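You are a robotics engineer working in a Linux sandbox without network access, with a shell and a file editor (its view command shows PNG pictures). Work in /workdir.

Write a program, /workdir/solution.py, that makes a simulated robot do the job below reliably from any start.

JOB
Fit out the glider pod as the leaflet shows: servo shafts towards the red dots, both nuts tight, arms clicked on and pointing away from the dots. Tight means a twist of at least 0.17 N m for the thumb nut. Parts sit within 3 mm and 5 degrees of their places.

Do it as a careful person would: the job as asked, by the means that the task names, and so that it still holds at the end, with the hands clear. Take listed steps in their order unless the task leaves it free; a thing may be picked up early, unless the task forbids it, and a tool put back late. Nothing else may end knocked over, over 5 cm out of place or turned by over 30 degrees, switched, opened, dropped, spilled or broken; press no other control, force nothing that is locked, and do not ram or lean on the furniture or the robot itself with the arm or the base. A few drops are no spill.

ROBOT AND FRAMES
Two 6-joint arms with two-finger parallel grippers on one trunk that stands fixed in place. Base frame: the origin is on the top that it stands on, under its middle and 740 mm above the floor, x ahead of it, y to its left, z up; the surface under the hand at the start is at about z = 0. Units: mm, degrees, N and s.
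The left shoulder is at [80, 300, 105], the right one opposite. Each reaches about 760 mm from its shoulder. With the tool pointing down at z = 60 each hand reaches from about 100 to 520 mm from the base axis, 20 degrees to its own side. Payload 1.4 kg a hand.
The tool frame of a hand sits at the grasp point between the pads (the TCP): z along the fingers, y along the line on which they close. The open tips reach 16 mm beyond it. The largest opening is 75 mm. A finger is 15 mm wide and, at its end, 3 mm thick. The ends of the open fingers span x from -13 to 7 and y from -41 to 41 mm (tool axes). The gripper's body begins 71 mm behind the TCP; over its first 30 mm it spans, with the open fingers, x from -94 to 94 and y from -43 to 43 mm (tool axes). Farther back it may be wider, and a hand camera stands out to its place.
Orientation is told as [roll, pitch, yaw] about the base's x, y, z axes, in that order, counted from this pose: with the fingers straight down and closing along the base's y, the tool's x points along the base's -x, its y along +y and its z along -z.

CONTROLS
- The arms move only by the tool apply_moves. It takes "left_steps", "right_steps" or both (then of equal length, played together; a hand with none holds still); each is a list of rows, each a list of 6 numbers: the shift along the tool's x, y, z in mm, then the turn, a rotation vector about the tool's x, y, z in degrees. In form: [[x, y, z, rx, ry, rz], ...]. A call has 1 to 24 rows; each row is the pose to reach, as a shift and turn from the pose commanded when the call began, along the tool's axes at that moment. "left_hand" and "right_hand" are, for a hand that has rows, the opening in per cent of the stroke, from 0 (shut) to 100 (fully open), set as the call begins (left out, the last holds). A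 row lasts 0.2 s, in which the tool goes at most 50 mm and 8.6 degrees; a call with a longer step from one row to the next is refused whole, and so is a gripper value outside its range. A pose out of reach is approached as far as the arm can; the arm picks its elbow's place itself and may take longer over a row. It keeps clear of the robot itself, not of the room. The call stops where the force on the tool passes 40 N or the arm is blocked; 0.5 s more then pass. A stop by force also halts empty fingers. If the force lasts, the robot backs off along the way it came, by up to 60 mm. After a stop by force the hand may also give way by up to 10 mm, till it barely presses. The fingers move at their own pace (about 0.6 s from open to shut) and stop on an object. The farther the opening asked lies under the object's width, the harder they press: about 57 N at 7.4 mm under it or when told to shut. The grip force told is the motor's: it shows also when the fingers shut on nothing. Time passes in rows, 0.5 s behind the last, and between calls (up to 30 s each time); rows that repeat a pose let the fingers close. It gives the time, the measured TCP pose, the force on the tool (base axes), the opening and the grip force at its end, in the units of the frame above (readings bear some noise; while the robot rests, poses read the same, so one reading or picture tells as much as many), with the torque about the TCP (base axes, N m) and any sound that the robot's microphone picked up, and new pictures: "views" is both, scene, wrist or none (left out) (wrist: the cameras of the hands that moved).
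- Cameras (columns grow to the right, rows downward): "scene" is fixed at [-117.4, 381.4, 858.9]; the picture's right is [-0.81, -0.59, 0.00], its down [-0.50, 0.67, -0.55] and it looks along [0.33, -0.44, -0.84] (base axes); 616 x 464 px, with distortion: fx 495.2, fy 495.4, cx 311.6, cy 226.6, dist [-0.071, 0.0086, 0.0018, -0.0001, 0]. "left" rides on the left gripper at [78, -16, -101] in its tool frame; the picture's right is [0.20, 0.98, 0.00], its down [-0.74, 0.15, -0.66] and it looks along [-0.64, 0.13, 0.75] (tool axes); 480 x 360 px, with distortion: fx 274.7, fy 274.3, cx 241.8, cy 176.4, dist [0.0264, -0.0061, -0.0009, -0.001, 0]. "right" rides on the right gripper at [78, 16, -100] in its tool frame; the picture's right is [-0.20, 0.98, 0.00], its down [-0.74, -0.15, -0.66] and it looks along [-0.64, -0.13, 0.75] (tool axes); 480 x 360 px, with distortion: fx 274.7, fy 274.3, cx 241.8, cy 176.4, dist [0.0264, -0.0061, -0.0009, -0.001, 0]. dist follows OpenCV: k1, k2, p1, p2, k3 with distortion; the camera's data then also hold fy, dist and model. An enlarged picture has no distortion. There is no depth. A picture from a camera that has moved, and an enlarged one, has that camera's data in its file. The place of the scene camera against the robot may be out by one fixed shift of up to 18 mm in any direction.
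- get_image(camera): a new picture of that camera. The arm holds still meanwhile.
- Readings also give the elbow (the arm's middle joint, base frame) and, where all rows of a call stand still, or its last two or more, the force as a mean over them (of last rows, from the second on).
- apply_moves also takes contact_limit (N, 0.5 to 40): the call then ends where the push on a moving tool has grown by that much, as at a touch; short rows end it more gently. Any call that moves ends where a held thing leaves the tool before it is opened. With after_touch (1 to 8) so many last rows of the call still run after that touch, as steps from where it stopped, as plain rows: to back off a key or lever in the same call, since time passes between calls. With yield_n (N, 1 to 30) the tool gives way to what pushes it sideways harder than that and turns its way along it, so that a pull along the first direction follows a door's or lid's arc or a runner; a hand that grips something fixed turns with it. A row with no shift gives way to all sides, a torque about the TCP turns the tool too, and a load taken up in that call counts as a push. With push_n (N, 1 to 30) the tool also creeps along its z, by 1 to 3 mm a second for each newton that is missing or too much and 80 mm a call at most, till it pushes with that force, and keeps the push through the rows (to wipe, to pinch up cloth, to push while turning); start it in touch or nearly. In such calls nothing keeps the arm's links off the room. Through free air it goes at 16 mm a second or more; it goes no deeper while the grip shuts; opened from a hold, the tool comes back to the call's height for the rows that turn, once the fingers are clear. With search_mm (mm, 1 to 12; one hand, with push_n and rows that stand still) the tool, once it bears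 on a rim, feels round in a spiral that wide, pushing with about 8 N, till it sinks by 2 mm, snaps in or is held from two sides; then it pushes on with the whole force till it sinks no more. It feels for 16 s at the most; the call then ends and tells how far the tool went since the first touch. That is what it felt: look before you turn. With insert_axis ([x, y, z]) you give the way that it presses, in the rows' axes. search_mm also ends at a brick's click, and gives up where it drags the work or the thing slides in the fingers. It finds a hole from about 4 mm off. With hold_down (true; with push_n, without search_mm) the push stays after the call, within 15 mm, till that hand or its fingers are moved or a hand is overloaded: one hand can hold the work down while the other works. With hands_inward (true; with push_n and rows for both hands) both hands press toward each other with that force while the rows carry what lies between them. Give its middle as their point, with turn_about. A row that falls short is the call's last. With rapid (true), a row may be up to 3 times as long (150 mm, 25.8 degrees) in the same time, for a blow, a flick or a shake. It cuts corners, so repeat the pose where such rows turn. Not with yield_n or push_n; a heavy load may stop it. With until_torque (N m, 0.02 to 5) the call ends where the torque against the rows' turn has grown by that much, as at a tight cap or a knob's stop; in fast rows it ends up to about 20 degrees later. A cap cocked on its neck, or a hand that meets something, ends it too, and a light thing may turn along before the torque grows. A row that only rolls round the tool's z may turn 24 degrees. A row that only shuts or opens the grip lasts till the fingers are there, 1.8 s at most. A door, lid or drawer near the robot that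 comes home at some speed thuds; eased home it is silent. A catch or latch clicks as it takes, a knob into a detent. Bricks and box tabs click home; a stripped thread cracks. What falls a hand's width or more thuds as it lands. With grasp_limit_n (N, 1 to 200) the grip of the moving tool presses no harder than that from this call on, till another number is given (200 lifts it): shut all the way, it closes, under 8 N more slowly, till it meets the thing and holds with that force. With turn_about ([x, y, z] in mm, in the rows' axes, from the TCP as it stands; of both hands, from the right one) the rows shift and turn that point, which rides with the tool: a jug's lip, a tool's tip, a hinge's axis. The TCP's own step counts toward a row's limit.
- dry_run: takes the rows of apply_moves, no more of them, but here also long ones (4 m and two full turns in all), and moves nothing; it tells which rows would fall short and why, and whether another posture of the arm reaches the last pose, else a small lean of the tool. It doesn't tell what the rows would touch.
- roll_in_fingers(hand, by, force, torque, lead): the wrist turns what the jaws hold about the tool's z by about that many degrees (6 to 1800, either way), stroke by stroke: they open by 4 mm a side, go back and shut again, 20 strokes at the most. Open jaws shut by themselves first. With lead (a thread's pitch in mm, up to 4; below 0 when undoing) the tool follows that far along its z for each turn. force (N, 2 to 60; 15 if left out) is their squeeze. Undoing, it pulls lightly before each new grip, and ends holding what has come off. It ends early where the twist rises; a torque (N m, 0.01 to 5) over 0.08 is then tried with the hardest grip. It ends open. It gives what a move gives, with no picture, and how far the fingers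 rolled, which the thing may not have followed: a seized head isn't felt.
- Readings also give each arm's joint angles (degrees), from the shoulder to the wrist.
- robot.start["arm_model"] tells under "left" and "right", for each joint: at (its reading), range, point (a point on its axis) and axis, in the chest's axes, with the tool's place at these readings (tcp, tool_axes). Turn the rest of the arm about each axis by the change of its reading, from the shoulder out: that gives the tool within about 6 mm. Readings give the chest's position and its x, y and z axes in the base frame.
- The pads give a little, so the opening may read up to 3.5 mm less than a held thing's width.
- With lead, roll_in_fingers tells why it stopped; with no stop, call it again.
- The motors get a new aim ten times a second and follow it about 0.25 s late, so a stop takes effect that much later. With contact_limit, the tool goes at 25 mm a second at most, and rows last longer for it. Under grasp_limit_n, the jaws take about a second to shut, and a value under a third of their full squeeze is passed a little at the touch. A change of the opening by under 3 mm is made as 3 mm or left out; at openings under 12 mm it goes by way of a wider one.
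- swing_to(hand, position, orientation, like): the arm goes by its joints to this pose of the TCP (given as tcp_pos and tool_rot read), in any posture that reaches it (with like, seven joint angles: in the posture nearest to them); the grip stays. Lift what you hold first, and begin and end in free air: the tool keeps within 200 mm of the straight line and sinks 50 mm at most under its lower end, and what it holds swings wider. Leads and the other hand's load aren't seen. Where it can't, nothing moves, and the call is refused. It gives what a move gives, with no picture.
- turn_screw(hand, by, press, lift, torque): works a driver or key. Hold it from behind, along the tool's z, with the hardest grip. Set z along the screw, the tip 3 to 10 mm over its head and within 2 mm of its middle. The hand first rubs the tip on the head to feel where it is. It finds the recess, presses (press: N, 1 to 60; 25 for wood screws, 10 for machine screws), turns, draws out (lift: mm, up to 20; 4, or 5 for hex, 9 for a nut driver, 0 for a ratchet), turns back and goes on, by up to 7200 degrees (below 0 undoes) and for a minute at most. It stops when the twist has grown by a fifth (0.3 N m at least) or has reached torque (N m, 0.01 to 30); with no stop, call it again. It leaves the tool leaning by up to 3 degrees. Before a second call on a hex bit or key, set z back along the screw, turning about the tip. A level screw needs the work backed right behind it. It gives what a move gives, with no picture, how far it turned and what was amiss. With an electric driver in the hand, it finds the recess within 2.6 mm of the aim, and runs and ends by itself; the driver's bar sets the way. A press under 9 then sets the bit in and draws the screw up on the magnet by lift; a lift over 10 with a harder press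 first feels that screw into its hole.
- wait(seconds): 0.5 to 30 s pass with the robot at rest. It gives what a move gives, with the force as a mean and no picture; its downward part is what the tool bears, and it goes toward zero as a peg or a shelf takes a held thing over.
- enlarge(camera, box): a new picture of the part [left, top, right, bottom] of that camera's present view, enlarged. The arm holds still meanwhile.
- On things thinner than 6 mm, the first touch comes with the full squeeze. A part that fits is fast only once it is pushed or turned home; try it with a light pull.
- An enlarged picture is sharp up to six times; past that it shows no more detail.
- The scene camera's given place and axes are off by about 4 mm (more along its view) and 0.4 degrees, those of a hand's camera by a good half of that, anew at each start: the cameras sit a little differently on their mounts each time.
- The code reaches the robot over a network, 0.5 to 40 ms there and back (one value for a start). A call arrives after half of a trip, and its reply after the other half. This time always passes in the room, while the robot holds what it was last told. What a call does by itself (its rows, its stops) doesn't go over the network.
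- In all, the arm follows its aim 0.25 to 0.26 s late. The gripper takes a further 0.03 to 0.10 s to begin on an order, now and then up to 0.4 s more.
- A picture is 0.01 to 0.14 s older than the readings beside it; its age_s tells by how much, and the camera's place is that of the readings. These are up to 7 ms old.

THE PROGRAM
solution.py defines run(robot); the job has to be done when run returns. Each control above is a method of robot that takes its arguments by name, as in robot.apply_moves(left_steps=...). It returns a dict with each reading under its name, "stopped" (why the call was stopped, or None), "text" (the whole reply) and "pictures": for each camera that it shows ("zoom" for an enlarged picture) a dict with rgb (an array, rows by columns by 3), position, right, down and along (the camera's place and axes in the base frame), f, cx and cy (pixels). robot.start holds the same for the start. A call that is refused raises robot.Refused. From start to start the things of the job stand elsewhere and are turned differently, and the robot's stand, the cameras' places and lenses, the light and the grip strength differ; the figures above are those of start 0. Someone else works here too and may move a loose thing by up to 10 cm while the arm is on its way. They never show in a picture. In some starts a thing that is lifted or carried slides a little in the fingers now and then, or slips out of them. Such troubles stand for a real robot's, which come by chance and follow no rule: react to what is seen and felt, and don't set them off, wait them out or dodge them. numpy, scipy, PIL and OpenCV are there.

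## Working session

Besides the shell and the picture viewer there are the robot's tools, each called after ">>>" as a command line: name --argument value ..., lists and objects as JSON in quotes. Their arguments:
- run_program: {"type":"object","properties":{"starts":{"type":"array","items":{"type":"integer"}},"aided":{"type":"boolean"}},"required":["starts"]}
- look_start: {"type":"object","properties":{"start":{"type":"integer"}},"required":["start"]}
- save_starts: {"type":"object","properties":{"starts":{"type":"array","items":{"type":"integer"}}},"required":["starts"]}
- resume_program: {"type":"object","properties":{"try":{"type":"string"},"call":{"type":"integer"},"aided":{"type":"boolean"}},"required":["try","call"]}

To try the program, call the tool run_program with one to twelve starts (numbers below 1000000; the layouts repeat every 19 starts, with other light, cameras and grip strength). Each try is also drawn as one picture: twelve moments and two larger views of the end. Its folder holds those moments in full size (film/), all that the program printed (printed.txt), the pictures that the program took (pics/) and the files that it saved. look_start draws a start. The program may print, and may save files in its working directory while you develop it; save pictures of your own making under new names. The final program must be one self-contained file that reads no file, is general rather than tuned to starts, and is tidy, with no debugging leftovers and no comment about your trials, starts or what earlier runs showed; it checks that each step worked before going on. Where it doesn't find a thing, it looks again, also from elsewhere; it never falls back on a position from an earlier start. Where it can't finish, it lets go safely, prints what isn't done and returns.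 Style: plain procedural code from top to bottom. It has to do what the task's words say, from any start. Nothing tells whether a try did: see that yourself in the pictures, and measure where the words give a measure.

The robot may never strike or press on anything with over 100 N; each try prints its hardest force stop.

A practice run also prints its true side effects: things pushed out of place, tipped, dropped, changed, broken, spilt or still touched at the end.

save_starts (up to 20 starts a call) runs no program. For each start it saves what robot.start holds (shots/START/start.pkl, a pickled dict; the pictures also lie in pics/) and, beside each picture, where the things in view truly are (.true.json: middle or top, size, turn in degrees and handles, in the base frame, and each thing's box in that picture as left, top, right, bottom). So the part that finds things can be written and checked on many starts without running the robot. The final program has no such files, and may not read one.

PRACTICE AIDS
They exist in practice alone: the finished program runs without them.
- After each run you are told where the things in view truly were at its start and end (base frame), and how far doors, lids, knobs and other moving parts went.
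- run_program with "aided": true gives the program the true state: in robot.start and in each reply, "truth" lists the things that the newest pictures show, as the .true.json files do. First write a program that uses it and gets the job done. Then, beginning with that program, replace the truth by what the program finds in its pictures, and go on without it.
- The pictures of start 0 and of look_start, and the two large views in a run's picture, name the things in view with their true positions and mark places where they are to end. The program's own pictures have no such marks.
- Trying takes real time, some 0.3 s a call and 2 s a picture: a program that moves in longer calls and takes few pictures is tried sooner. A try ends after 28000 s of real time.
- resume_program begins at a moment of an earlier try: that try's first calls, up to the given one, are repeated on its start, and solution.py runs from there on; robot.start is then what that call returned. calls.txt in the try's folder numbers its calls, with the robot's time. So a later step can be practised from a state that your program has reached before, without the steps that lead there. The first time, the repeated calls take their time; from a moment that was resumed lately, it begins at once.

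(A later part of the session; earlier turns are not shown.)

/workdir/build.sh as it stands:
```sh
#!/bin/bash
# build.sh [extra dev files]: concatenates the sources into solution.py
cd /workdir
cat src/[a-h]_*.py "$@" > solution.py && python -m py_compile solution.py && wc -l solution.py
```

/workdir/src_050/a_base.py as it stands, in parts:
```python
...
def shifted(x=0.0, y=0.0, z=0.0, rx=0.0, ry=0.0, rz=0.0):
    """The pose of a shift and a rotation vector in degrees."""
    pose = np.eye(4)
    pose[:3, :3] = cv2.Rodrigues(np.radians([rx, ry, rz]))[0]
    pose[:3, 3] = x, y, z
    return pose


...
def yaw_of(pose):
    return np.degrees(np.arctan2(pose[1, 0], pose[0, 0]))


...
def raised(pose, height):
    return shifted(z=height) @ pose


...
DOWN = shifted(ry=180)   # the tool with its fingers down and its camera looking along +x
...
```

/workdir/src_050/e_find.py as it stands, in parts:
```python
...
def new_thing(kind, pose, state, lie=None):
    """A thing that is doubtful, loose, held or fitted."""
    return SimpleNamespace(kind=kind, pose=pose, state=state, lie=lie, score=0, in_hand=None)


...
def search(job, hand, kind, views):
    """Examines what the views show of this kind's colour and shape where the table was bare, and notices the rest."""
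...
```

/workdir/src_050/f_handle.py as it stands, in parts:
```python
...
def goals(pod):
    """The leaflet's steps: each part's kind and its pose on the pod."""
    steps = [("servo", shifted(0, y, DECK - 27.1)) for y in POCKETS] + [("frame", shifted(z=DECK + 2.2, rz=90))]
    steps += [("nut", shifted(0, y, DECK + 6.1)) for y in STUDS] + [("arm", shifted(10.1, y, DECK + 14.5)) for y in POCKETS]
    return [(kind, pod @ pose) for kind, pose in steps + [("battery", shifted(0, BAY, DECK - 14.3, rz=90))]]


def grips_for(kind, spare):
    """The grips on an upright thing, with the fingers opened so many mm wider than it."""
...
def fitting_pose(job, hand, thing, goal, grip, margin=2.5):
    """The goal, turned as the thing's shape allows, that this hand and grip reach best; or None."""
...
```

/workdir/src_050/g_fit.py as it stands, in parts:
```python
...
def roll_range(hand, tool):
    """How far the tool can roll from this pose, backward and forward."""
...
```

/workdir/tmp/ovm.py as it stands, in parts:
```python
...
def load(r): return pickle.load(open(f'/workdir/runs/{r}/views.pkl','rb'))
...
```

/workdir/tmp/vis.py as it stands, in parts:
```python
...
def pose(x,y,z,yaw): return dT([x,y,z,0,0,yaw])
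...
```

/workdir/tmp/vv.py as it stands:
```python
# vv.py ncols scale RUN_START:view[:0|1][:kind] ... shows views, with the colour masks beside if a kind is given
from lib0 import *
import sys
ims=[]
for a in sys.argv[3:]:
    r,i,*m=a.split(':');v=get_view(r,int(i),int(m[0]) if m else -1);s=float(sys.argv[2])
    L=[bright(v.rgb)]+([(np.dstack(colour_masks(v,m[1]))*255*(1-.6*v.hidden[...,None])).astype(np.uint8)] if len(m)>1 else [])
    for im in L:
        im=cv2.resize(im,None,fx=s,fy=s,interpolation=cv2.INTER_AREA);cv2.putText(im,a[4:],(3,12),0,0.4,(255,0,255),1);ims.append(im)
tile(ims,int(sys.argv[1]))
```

```bash
cd /workdir && python - <<'E'
import glob,cv2,numpy as np
f=sorted(glob.glob('runs/058_start282/pics/*_right.png'),key=lambda s:int(s.split('/')[-1].split('_')[0]))
print(f[-6:])
ims=[cv2.imread(x) for x in f[-6:]]
cv2.imwrite('tmp/a.png',np.vstack([np.hstack(ims[:3]),np.hstack(ims[3:])]))
E
awk '/WAY #1195/,/WAY #1424/' runs/058_start284/log.txt | grep -v "^    v[0-9]* \(relocate\|in_place\)" | awk '!/find_held/ || (++n%4==1)' | cut -c1-170 | head -60; echo; awk '/WAY #742/,/WAY #849/' runs/058_start282/log.txt | grep -v "^    v[0-9]* \(relocate\|in_place\|find_held\)" | cut -c1-170 | head -20
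```

```text
['runs/058_start282/pics/1056_right.png', 'runs/058_start282/pics/1060_right.png', 'runs/058_start282/pics/1064_right.png', 'runs/058_start282/pics/1068_right.png', 'runs/058_start282/pics/1072_right.png', 'runs/058_start282/pics/1076_right.png']
WAY #1195 battery right 29 24 True o48 [484.2  -15.12   2.34] 53.45 
    v138 find_again sh 0.44 42 [ 1.1   1.85 -0.19 -0.    0.   -0.07]
    v138 find_again sh 1.00 96 [ 0.93 -4.92  0.06 -0.   -0.    0.05]
    v138 find_again sh 1.00 96 [ 0.71  0.1  -0.62 -0.   -0.    0.05]
  #1201 near True [ 31.7  45.6  58.5  52.6  77.5 -15.6] [ 1.84  0.4   6.66 -0.3   0.59  0.51] F [3.5 3.4 0.4] M [-0.06  0.04 -0.05] w 48.30 0.00 t 1253.90
    v139 find_again sh 0.98 94 [-1.43 -0.56  0.41  0.   -0.02 -0.05]
    v139 find_again sh 0.99 95 [-1.42 -0.56  0.4   0.   -0.02 -0.07]
    v139 find_again sh 0.98 94 [-0.46  0.17  0.05  0.   -0.02 -0.09]
    shut dz 1.76 [-0.26  1.44 -1.98] 27.90
    v140 find_held sh 0.89 85 [ 0.55  0.29  0.   -0.03  0.03 -0.03]
  #1211 pick True  F [-3.2 -0.9 -1.4] M [ 0.01 -0.03 -0.03] w 27.90 59.00 t 1260.60
  low 96 96 98 99 98 98 53 32 32 14 14 59 69 70 76 89 89 89 89 70 70
    v141 find_held sh 1.00 96 [-0.04  0.02  0.   -0.01  0.01  0.02]
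    v142 find_held sh 1.00 96 [ 0.02 -0.    0.   -0.02  0.01 -0.03]
    v143 find_held sh 1.00 96 [-0.02 -0.01  0.   -0.01  0.01  0.09]
    v144 find_held sh 1.00 96 [ 0.01  0.    0.   -0.01  0.01 -0.01]
    v145 find_held sh 1.00 96 [ 0.01  0.01  0.   -0.01  0.   -0.01]
    v146 find_held sh 1.00 96 [-0.02 -0.02  0.   -0.01  0.01  0.01]
  #1238 lined True [ 1.15 -0.01 -0.16  0.14 -0.19  0.21] F [ 0.6  1.9 -0.6] M [-0.02  0.04  0.01] w 27.90 58.90 t 1278.40
  #1240 push 10  [10.19  1.65 12.03 -0.71 -3.75  0.33] F [ 0.1 -1.1  8.1] M [-0.03  0.09 -0.03] w 27.90 59.10 t 1282.90
    v147 find_held sh 1.00 96 [ 0.01  0.    0.   -0.02 -0.01  0.05]
    v148 find_held sh 1.00 96 [-0.02 -0.    0.   -0.01 -0.01  0.  ]
    v149 find_held sh 1.00 96 [ 0.01  0.01  0.   -0.01 -0.01 -0.05]
  #1258 lined True [-0.   -0.52  2.7  -0.12  0.29  0.02] F [ 0.6  0.2 -2.3] M [-0.01  0.    0.01] w 27.90 58.60 t 1294.80
  #1260 push 10  [10.1   1.27 11.99 -0.89 -3.3   0.1 ] F [0.8 0.7 7.2] M [-0.09  0.09  0.  ] w 27.90 59.30 t 1299.50
  #1261 apply_moves   the right tool went since the first touch: [-0.3, 1.9, -2.5]
  #1261 push 10 {'search_mm': 4} [ 14.61  -1.95  10.23  -1.51 -10.72  -0.2 ] F [-0.7  1.3  8.7] M [0.24 0.17 0.06] w 27.90 58.70 t 1316.20
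    v150 find_held sh 1.00 96 [-0.07 -0.02  0.   -0.02  0.01  0.04]
    v151 find_held sh 1.00 96 [ 0.02 -0.    0.   -0.02  0.03  0.01]
    v152 find_held sh 1.00 96 [-0.01  0.    0.   -0.02  0.02  0.04]
    v153 find_held sh 1.00 96 [-0.   -0.01  0.   -0.02  0.01 -0.04]
    v154 find_held sh 1.00 96 [ 0.    0.01  0.   -0.02  0.01  0.02]
    v155 find_held sh 1.00 96 [-0.   -0.01  0.   -0.01  0.02  0.05]
  #1297 lined True [-0.18  0.35  3.56 -0.22  0.12  0.01] F [-1.   0.  -0.1] M [-0.01  0.01  0.01] w 27.90 59.10 t 1339.30
  #1299 push 10  [ 8.42  1.29 12.66 -0.77 -2.97  0.17] F [2.3 1.5 8.5] M [-0.04  0.08  0.  ] w 27.90 58.90 t 1344.00
  #1300 apply_moves   the right tool went since the first touch: [-0.4, 3.7, -2.4]
  #1300 push 10 {'search_mm': 4} [ 15.08  -1.31  11.04  -1.52 -10.69   0.2 ] F [0.7 2.3 8.9] M [ 0.26  0.16 -0.02] w 27.90 59.40 t 1360.80
    v156 find_held sh 1.00 96 [ 0.04 -0.    0.   -0.02 -0.02  0.07]
    v157 find_held sh 0.99 95 [-0.02 -0.   -0.   -0.01 -0.04 -0.08]
    v158 find_held sh 0.99 95 [-0.02 -0.01  0.   -0.02 -0.03  0.08]
    v159 find_held sh 1.00 96 [-0.01 -0.01  0.   -0.01 -0.03 -0.01]
  #1326 lined True [-0.48 -0.34 -0.61 -0.07  0.26 -0.14] F [-0.5  0.3 -2.4] M [-0.01  0.01  0.  ] w 27.90 59.00 t 1378.10
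  #1328 push 10  [ 7.37  0.02 12.23 -1.15 -2.88 -0.05] F [2.5 2.6 7.9] M [-0.05  0.07  0.  ] w 27.90 58.80 t 1382.50
  #1329 apply_moves   the right tool went since the first touch: [0.3, -0.1, -3.8]
  #1329 push 10 {'search_mm': 4} [  9.78  -3.15   8.45  -0.77 -10.57   0.65] F [-0.8  0.1 10.4] M [0.25 0.19 0.06] w 27.90 59.00 t 1399.20
    v160 find_held sh 0.90 86 [ 0.13 -0.01  0.   -0.02 -0.02  0.12]
    v161 find_held sh 0.90 86 [ 0.    0.01  0.   -0.01 -0.02  0.03]
    v162 find_held sh 0.90 86 [-0.01 -0.01  0.   -0.01 -0.02 -0.01]
    v163 find_held sh 0.90 86 [-0.    0.    0.   -0.01 -0.02  0.01]
    v164 find_held sh 0.91 87 [-0.01  0.01  0.   -0.01 -0.02 -0.01]
    v165 find_held sh 0.94 90 [-0.03  0.   -0.   -0.01 -0.03  0.02]
  #1363 lined True [ 0.68  1.2   0.75 -0.08 -0.06 -0.04] F [ 0.2  2.2 -0.4] M [-0.06  0.   -0.01] w 27.90 58.90 t 1421.00
  #1365 push 10  [11.72  1.68 12.13 -1.18 -3.71  0.05] F [ 1.2 -0.3  8.1] M [-0.04  0.09  0.02] w 27.90 59.30 t 1425.50
  #1366 apply_moves   the right tool went since the first touch: [-0.1, -0.1, -2.6]
  #1366 push 10 {'search_mm': 4} [ 14.8    0.44   9.91  -1.47 -10.58  -0.41] F [-0.2 -1.8  8. ] M [0.22 0.17 0.08] w 27.90 59.10 t 1442.20
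  #1376 enter False [-4.   -0.36  4.84 -0.43 -3.78 -1.21] F [-2.1 -1.6 -2.9] M [0.16 0.04 0.04] w 27.90 59.40 t 1452.00
  low 70 89 89 89 89 70 70 60 28 14 14 14 32 53 98 98 99 99 98 95 18
    v166 find_held sh 0.90 86 [ 0.07 -0.01  0.   -0.01 -0.03 -0.12]
    v167 find_again sh 0.89 85 [ 0.95 -0.45 -1.16 -0.    0.01  0.12]
    v167 find_again sh 0.90 86 [ 0.9  -0.44 -1.09 -0.    0.01  0.11]

WAY #742 arm right 11.60 0 True o30 [ 338.73 -270.5    18.97] -1.44 
    v100 find_again sh 0.94 94 [-2.88 -0.91 -0.79 -0.    0.    0.33]
    v100 find_again sh 0.93 93 [-2.87 -0.93 -0.83 -0.    0.    0.28]
    v100 find_again sh 0.94 94 [ 0.25  0.06 -0.3  -0.    0.    0.05]
  #747 near True [  0.2   9.7 110.4  55.   87.9   1.1] [ 0.25  0.17 -0.63 -0.08 -0.51 -0.28] F [ 5.2 -0.6  0.9] M [0.   0.05 0.01] w 30.20 0.10 t 1012.90
    v101 find_again sh 0.91 91 [ 1.57 -0.14 -1.16  0.    0.    0.6 ]
    v101 find_again sh 0.91 91 [ 1.53 -0.12 -1.1   0.    0.    0.62]
    v101 find_again sh 0.92 92 [ 0.4   0.   -0.47  0.    0.   -0.  ]
    shut dz 0.09 [-0.82  0.29 -1.49] 11.00
  #757 pick True  F [ 1.1  0.2 -0.7] M [ 0.01 -0.01  0.  ] w 11.00 57.70 t 1019.10
  low 52 52 39 39 33 25 31 31 31 31 31 31 31 31 31 63 72 87 87 87 88 88 88 89
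  #784 lined True [ 0.25 -0.57 -0.28  0.02 -0.3  -0.52] F [ 2.   1.7 -0.1] M [-0.03 -0.02  0.06] w 11.30 57.40 t 1036.60
  #788 enter True [-0.32 -0.25  1.7   0.11 -0.32 -0.61] F [0.2 1.  1.4] M [-0.05  0.03  0.01] w 11.00 56.80 t 1040.60
  #789 push 14  [-0.77  0.92 -0.58  0.9  -0.65 -0.6 ] F [ 2.3  0.9 11.9] M [-0.27  0.07  0.04] w 11.00 57.20 t 1042.70
  #790 push 20  [-0.8   1.3  -2.6   1.88 -1.07 -0.57] F [ 1.5 -1.7 17.8] M [-0.4   0.09  0.  ] w 11.00 57.00 t 1044.90
  #791 apply_moves   the right tool went since the first touch: [0.2, 0.2, 0.4]
  #791 push 8 {'search_mm': 3} [-0.08  0.56 -1.21  1.8  -0.51 -1.32] F [-1.4 -1.8 11.3] M [-0.23  0.06  0.02] w 11.00 57.40 t 1061.60
  #792 push 23  [-0.73  1.49 -3.25  2.09 -0.87 -0.59] F [ 1.1 -1.4 21.4] M [-0.41  0.11  0.04] w 11.00 56.90 t 1063.70
  #800 click False [ 0.91  1.1  10.21  1.11 -0.53 -0.61] F [-2.3 -3.2 -0.2] M [ 0.05  0.04 -0.02] w 11.00 56.80 t 1072.20
  low 88 88 88 82 81 71 63 22 13 13 13 13 11
```

View /workdir/tmp/a.png

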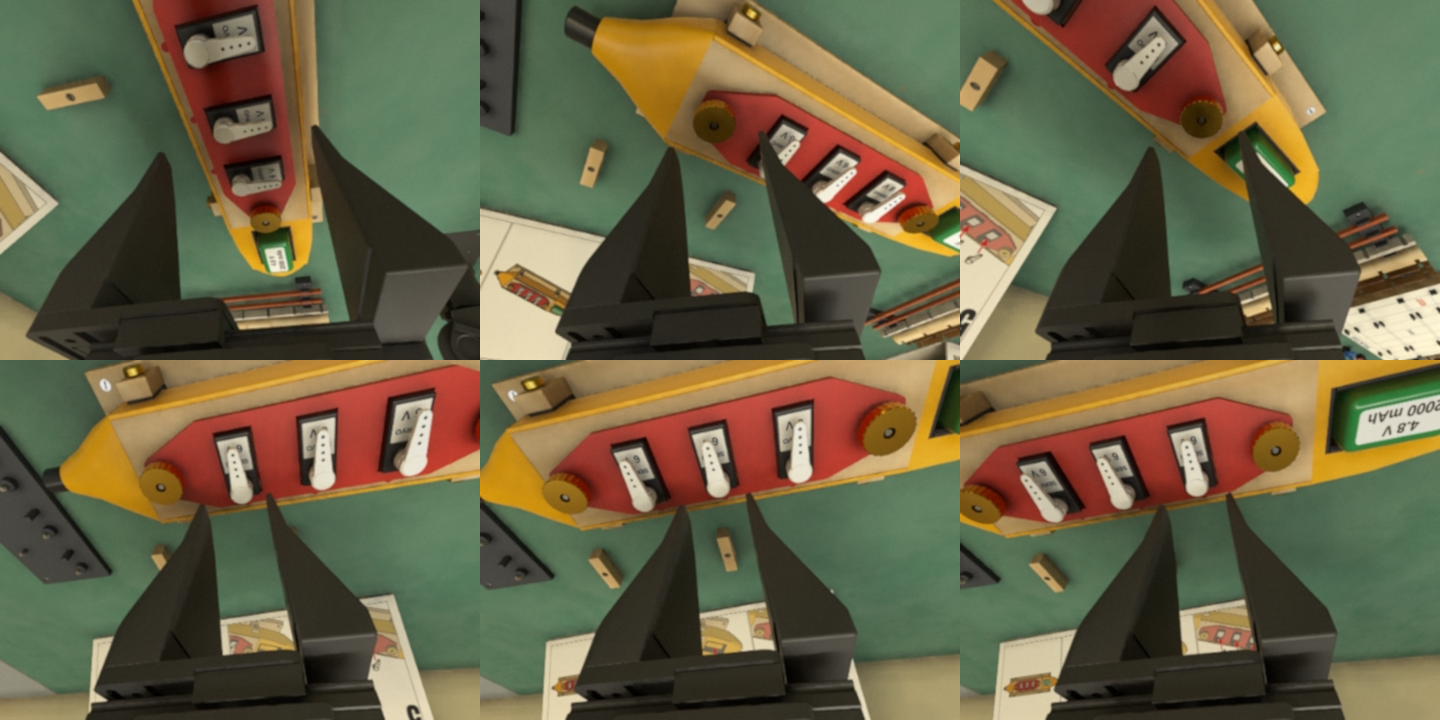

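```bash
cd /workdir/tmp && OMP_NUM_THREADS=1 python vv.py 3 0.9 058_284:146:0 058_284:146:1 058_284:147:0 058_284:160:0 058_284:160:1 058_284:165:0; ls ../runs/058_start284/film; python - <<'E'
import glob,re
for d in sorted(glob.glob('/workdir/runs/0[45][0-9]_start*/log.txt')):
    cur=None
    for l in open(d):
        if l.startswith('WAY'):
            w=l.split();cur=(w[2],w[3],w[4],w[5],w[6]);n=0
        if cur and cur[0]=='battery' and ' lined ' in l: n+=1
        if cur and cur[0]=='battery' and ' enter ' in l and (cur[1]=='right' and cur[3]!='0' or n>1): print(d[-20:-8],cur,n,l.split('F [')[0].strip())
E
```

```text
00_0s.png
01_53s.png
02_89s.png
03_155s.png
04_250s.png
05_385s.png
06_531s.png
07_736s.png
08_911s.png
09_1125s.png
10_1316s.png
11_1598s.png
044_start216 ('battery', 'right', '29', '24', 'True') 1 #1605 enter True [-0.32 -0.85  2.11 -0.67 -1.14 -0.14]
046_start216 ('battery', 'right', '29', '24', 'True') 1 #1313 enter True [ 1.9   0.26  1.58 -0.06 -0.24  0.23]
049_start235 ('battery', 'right', '29', '24', 'True') 1 #900 enter True [ 0.57 -0.09 -0.16 -0.14 -0.53 -0.02]
049_start243 ('battery', 'left', '29', '0', 'True') 2 #837 enter True [-2.08 -0.58  2.35  0.25 -0.52  0.06]
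050_start246 ('battery', 'right', '29', '24', 'True') 1 #1176 enter True [ 2.55  0.21 -1.21 -0.18 -0.25  0.  ]
050_start254 ('battery', 'right', '29', '24', 'True') 1 #967 enter True [ 0.91  0.34 -0.19 -0.17  0.13 -0.18]
052_start273 ('battery', 'right', '29', '24', 'True') 1 #1027 enter True [-0.23  0.34  0.65 -0.17  0.17 -0.  ]
058_start284 ('battery', 'right', '29', '24', 'True') 5 #1376 enter False [-4.   -0.36  4.84 -0.43 -3.78 -1.21]
```

View /workdir/tmp/a.png

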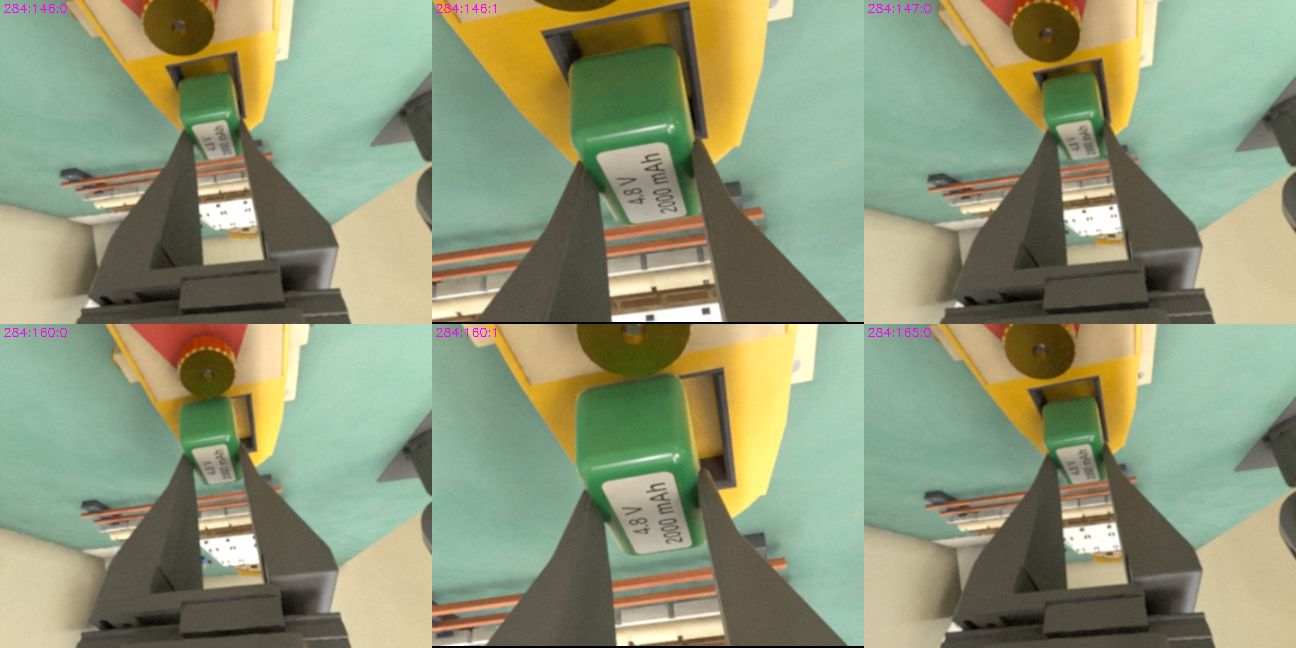

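```bash
cd /workdir/tmp && cat t9.py; sed -n 1,25p lib0.py | cut -c1-200; python - <<'E'
import glob,re,collections
C=collections.Counter()
for d in sorted(glob.glob('/workdir/runs/05[0-9]_start*/log.txt')):
    n=0
    for l in open(d):
        if l.strip().startswith('twist 1 '): n+=1
        if l.strip().startswith('screw'):
            C[n]+=1
            if n>22: print(d,n)
            n=0
print(sorted(C.items()))
E
```

```text
import lib0,sys,time
from lib0 import *
lib0.allowed=lambda *a: True
job,_=pickle.load(open('/workdir/runs/%s/ck_%s.pkl'%(sys.argv[1],sys.argv[2]),'rb'))
kind=sys.argv[3];goal=[g for k,g in goals(job.pod.pose) if k==kind][int(sys.argv[4])]
job.tried=[]
for t in job.things:
    if t.kind==kind and t.state=='loose':
        print(t.pose[:3,3])
        for spare in (19,9):
            hs=ranked(job,t,t.pose,grips_for(kind,spare))
            print(spare,[(round(c,1),h.name[0],g.lean,int(yaw_of(t.pose@g.pose@DOWN)),fitting_pose(job,h,t,goal,g) is not None) for c,h,g in hs[:14]])
        t0=time.time();w=plan(job,t,goal);print('plan',w and (w.hand.name,w.grip.lean,w.grip.opening,w.aim,w.cost,w.pose[:3,3]),time.time()-t0)
import glob as _g
exec(''.join(open(f).read() for f in sorted(_g.glob('/workdir/src/[a-h]_*.py'))))
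import pickle
from PIL import Image
np.set_printoptions(precision=2,suppress=True,linewidth=200)
from vis import tile
def bright(rgb): return np.clip(255*(rgb/255.)**.75,0,255).astype(np.uint8)
def overlay(view,outline,pose,sc=1,solids=()):
    im=cv2.resize(bright(view.rgb),None,fx=sc,fy=sc,interpolation=cv2.INTER_CUBIC)
    for u in (edge_places(view,visible_part(view,outline,pose,solids),pose)[1]+.5)*sc-.5: cv2.circle(im,(int(u[0]*8),int(u[1]*8)),8,(255,0,255),-1,cv2.LINE_AA,3)
    return im
import functools,os,glob
@functools.lru_cache(4)
def load_run(r):
    d='/workdir/runs/'+r.replace('_','_start');V,F,job=pickle.load(open(d+'/views.pkl','rb'))
    files=sorted((f for f in glob.glob(d+'/pics/*.png') if not os.path.basename(f).startswith('000_')),key=lambda f:int(os.path.basename(f).split('_')[0]))
    flat=[x for vs in V for x in vs]
    for x,f in zip(flat,files[-len(flat):] if len(files)>=len(flat) else files): x.file=f
    return V,F,job
def get_view(r,i,j=-1):
    v=load_run(r)[0][i][j];rgb=(np.array(Image.open(v.file).convert('RGB')) if v.rgb is None else v.rgb).astype(np.float32)
    return SimpleNamespace(**{**vars(v),'rgb':rgb,'channels':with_yellowness(rgb),'hidden':v.hidden if v.hidden.dtype==bool else cv2.imdecode(v.hidden,0)>0})
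[(0, 36), (13, 5), (14, 67)]
```

```bash
cd /workdir/tmp && cat > t16.py <<'E'
# reach of all goals for all pod places, with the arm errors of several runs
import lib0,sys,glob
from lib0 import *
runs=sorted(glob.glob('/workdir/runs/058_start*'))[:8]
jobs=[pickle.load(open(sorted(glob.glob(d+'/ck_*.pkl'),key=lambda s:int(s.split('_')[-1][:-4]))[0],'rb'))[0] for d in runs]
for px in (185,235,285):
  for py in (-100,-50,0,50,100):
    out={}
    for job in jobs:
        job.pod.pose=shifted(px,py);job.things=[job.pod];job.leaflet_distance[:]=500
        for i,(kind,goal) in enumerate(goals(job.pod.pose)):
            th=new_thing(kind,goal,'loose');best={}
            for h in job.hands:
                for g in grips_for(kind,19):
                    if kind=='nut' and (g.lean or abs(yaw_of(g.pose@DOWN))>1): continue
                    p=fitting_pose(job,h,th,goal,g)
                    if p is not None:
                        if kind=='nut':
                            a,b=roll_range(h,raised(p,2.5)@g.pose);best[h.name[0]]=b-a
                        else: best[h.name[0]]=g.lean
                        break
            out.setdefault((i,kind),[]).append(best)
    s=''
    for (i,kind),L in out.items():
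        s+=' |'+kind[0]
        for h in 'lr':
            v=[b.get(h) for b in L];ok=[x for x in v if x is not None]
            if ok: s+=' %s%s%s'%(h,'' if len(ok)==len(v) else '(%d)'%len(ok),min(ok) if kind=='nut' else max(ok,key=abs))
        if any(not b for b in L): s+=' NONE%d'%sum(not b for b in L)
    print(px,py,s,flush=True)
E
OMP_NUM_THREADS=1 python t16.py
```

```text
185 -100  |s l(7)-24 r0 |s l-12 r0 |s l0 r0 |f l12 r0 |n r160 |n l160 r160 |a l(7)24 r0 |a l24 r0 |a l12 r0 |b l0 r0
185 -50  |s l-12 r0 |s l0 r0 |s l0 r0 |f l12 r0 |n r160 |n l160 r160 |a l24 r0 |a l0 r0 |a l0 r0 |b l0 r12
185 0  |s l0 r0 |s l0 r0 |s l0 r0 |f l0 r0 |n r160 |n l160 r(5)160 |a l0 r0 |a l0 r0 |a l0 r0 |b l0 r12
185 50  |s l0 r0 |s l0 r0 |s l0 r0 |f l0 r0 |n l(7)160 r160 |n l160 |a l0 r0 |a l0 r0 |a l0 r0 |b l0 r24
185 100  |s l0 r0 |s l0 r0 |s l0 r-12 |f l0 r12 |n l160 r160 |n l160 |a l0 r0 |a l0 r0 |a l0 r24 |b l0 r34
235 -100  |s l(7)-24 r0 |s l-12 r0 |s l0 r0 |f l12 r0 |n r160 |n l160 r160 |a l(7)34 r0 |a l24 r0 |a l12 r0 |b l0 r0
235 -50  |s l-12 r0 |s l0 r0 |s l0 r0 |f l12 r0 |n r160 |n l160 r160 |a l24 r0 |a l12 r0 |a l0 r0 |b l0 r12
235 0  |s l0 r0 |s l0 r0 |s l0 r0 |f l0 r0 |n r160 |n l160 r(1)160 |a l12 r0 |a l0 r0 |a l0 r0 |b l0 r24
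235 50  |s l0 r0 |s l0 r0 |s l0 r0 |f l0 r0 |n l(5)160 r160 |n l160 |a l0 r0 |a l0 r0 |a l0 r12 |b l0 r24
235 100  |s l0 r0 |s l0 r0 |s l0 r-12 |f l0 r12 |n l160 r160 |n l160 |a l0 r0 |a l0 r12 |a l0 r24 |b l0 r34
285 -100  |s l(7)-24 r0 |s l-12 r0 |s l12 r0 |f l24 r0 |n r160 |n l(5)160 r160 |a l(7)34 r0 |a l24 r0 |a l12 r0 |b l0 r12
285 -50  |s l-12 r0 |s l12 r0 |s l12 r0 |f l12 r0 |n r160 |n l160 r(6)160 |a l24 r0 |a l12 r0 |a l12 r0 |b l0 r12
285 0  |s l12 r0 |s l12 r0 |s l0 r12 |f l0 r0 |n r160 |n l160 |a l12 r0 |a l12 r0 |a l0 r12 |b l0 r24
285 50  |s l0 r0 |s l0 r12 |s l0 r12 |f l0 r12 |n r160 |n l160 |a l0 r0 |a l0 r12 |a l0 r12 |b l0 r34
285 100  |s l0 r12 |s l0 r12 |s l0 r-12 |f l0 r12 |n l160 r160 |n l160 |a l0 r12 |a l0 r24 |a l0 r24 |b l0 r(2)34
```

```bash
cd /workdir && python - <<'E'
import glob,re,collections
N=0
for d in sorted(glob.glob('/workdir/runs/0[2-5][0-9]_start*/log.txt')):
    r=d.split('/')[-2]
    if r[:3] in('024','035','036','037','030'): continue
    L=open(d).read().split('\n')
    if not any(l.startswith('stock') for l in L): continue
    N+=1;cur=None;k=0;low='';picked=False
    for i,l in enumerate(L):
        if l.startswith('WAY'): cur=l.split()[2:7];k+=1;low='';stage='pre'
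        if ' pick True' in l: stage='picked'
        if ' lined ' in l: stage='lined'
        if l.startswith('  low'): low=l[6:]
        if 'left the tool' in l:
            m=re.search(r'row (\d+)',l)
            print(r,'way',k,cur,stage,'row',m and m[1],'| low',low[:70],'|',[x.strip()[:60] for x in L[i+1:i+40] if x.startswith('  around')][:0], 'OK' if 'fitted out' in open(d.replace('log.txt','printed.txt')).read() else 'FAIL')
print(N)
E
grep -h "left the tool" runs/058_start289/log.txt | cut -c1-400
```

```text
022_start114 way 2 ['servo', 'left', '20', '0', 'True'] picked row 6 | low  | [] FAIL
022_start114 way 6 ['nut', 'right', '24', '0', 'True'] picked row 16 | low  | [] FAIL
022_start117 way 3 ['servo', 'left', '20', '0', 'True'] pre row 5 | low  | [] OK
022_start121 way 3 ['servo', 'left', '20', '0', 'True'] picked row 5 | low  | [] FAIL
022_start123 way 13 ['battery', 'left', '29', '12', 'True'] picked row 5 | low  | [] FAIL
025_start121 way 12 ['battery', 'right', '29', '24', 'True'] lined row 15 | low 70 88 88 88 88 76 70 69 59 21 17 31 31 31 58 58 58 58 79 79 20 | [] OK
025_start123 way 6 ['nut', 'right', '24', '0', 'True'] picked row 13 | low 14 14 13 14 16 28 36 38 38 38 38 38 38 23 13 13 13 13 13 13 13 13 13 1 | [] OK
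025_start146 way 3 ['servo', 'left', '54', '12', 'False'] picked row 1 | low 64 64 64 64 63 44 38 38 35 36 36 36 36 36 36 37 37 38 38 38 33 | [] OK
025_start148 way 1 ['servo', 'right', '20', '0', 'True'] picked row 12 | low 31 38 48 58 68 78 88 88 88 88 88 88 88 70 70 70 70 70 | [] FAIL
034_start146 way 13 ['servo', 'right', '20', '12', 'True'] picked row 11 | low 14 14 14 27 70 70 70 70 70 70 70 70 | [] OK
038_start202 way 6 ['nut', 'left', '24', '0', 'True'] picked row 6 | low 13 14 14 14 18 23 66 70 70 72 84 88 88 88 88 | [] OK
038_start206 way 1 ['servo', 'right', '20', '12', 'True'] picked row 6 | low 14 21 38 38 38 27 68 68 69 69 70 70 70 70 70 70 | [] OK
038_start211 way 2 ['servo', 'left', '20', '0', 'True'] picked row 8 | low 63 63 63 14 14 14 14 14 14 14 14 28 28 43 70 70 70 70 70 70 70 70 70 7 | [] OK
038_start211 way 6 ['servo', 'left', '54', '-25', 'False'] picked row 6 | low 28 20 44 50 24 | [] OK
040_start204 way 12 ['battery', 'left', '29', '12', 'True'] pre row 1 | low  | [] OK
040_start237 way 4 ['servo', 'left', '20', '0', 'True'] picked row 6 | low 14 27 27 27 27 14 14 14 14 33 33 33 43 70 70 70 70 70 70 70 70 | [] FAIL
047_start219 way 1 ['servo', 'left', '20', '0', 'True'] picked row 7 | low 14 14 14 14 14 14 14 14 13 22 41 41 39 41 29 29 29 55 58 58 59 55 28 1 | [] OK
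047_start223 way 1 ['servo', 'left', '20', '0', 'True'] picked row 9 | low 14 14 14 14 14 14 13 13 13 14 14 29 70 98 98 98 42 30 14 38 38 70 70 7 | [] FAIL
047_start228 way 1 ['servo', 'left', '20', '0', 'True'] picked row 12 | low 14 14 14 25 68 78 78 78 78 70 70 70 70 70 70 70 70 70 70 70 70 70 70 | [] OK
050_start253 way 2 ['servo', 'left', '20', '24', 'True'] pre row 5 | low  | [] OK
050_start253 way 3 ['servo', 'left', '54', '0', 'False'] picked row 8 | low 39 39 39 14 25 29 45 45 45 39 42 52 52 52 52 39 22 14 14 14 34 | [] OK
050_start254 way 5 ['nut', 'right', '24', '0', 'True'] picked row 9 | low 27 57 70 70 77 88 88 88 88 88 | [] OK
050_start257 way 3 ['servo', 'left', '20', '0', 'False'] pre row 1 | low  | [] OK
050_start257 way 7 ['nut', 'right', '24', '0', 'False'] picked row 12 | low 14 14 29 39 39 39 39 39 39 39 38 28 28 14 14 14 14 14 14 27 27 27 27 2 | [] OK
052_start271 way 11 ['battery', 'left', '29', '0', 'True'] pre row 4 | low  | [] OK
058_start289 way 2 ['servo', 'left', '20', '0', 'True'] picked row 5 | low None | [] OK
125
  #203 apply_moves STOP stopped in row 5 (left hand): the held thing left the tool; the commanded pose is now the measured one stopped in row 5 (left hand): the held thing left the tool; the commanded pose is now the measured one
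```

```bash
cd /workdir && ./build.sh && cmp solution.py tmp/solution_plain_050.py && python - <<'E'
import ast,collections
src=open('solution.py').read();t=ast.parse(src)
loads=collections.Counter(n.id for n in ast.walk(t) if isinstance(n,ast.Name) and isinstance(n.ctx,ast.Load))
top=[n.name for n in t.body if isinstance(n,(ast.FunctionDef,ast.ClassDef))]+[x.id for n in t.body if isinstance(n,ast.Assign) for tg in n.targets for x in ast.walk(tg) if isinstance(x,ast.Name)]+[a.asname or a.name for n in t.body if isinstance(n,(ast.Import,ast.ImportFrom)) for a in n.names]
print('unused top:',[n for n in top if not loads[n]], 'dups:',[n for n,c in collections.Counter(top).items() if c>1])
for f in t.body:
    if isinstance(f,ast.FunctionDef):
        L={n.id for n in ast.walk(f) if isinstance(n,ast.Name) and isinstance(n.ctx,ast.Load)}
        S={n.id for n in ast.walk(f) if isinstance(n,ast.Name) and isinstance(n.ctx,ast.Store)}|{a.arg for a in f.args.args}
        u=[x for x in S-L if x!='_']
        if u: print(f.name,u)
print(max(map(len,src.splitlines())), sum(len(l)>130 for l in src.splitlines()))
E
grep -n -i "trial\|run [0-9]\|start [0-9]\|debug\|earlier\|TODO" solution.py
```

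```text
1921 solution.py
unused top: ['run'] dups: []
139 11
```

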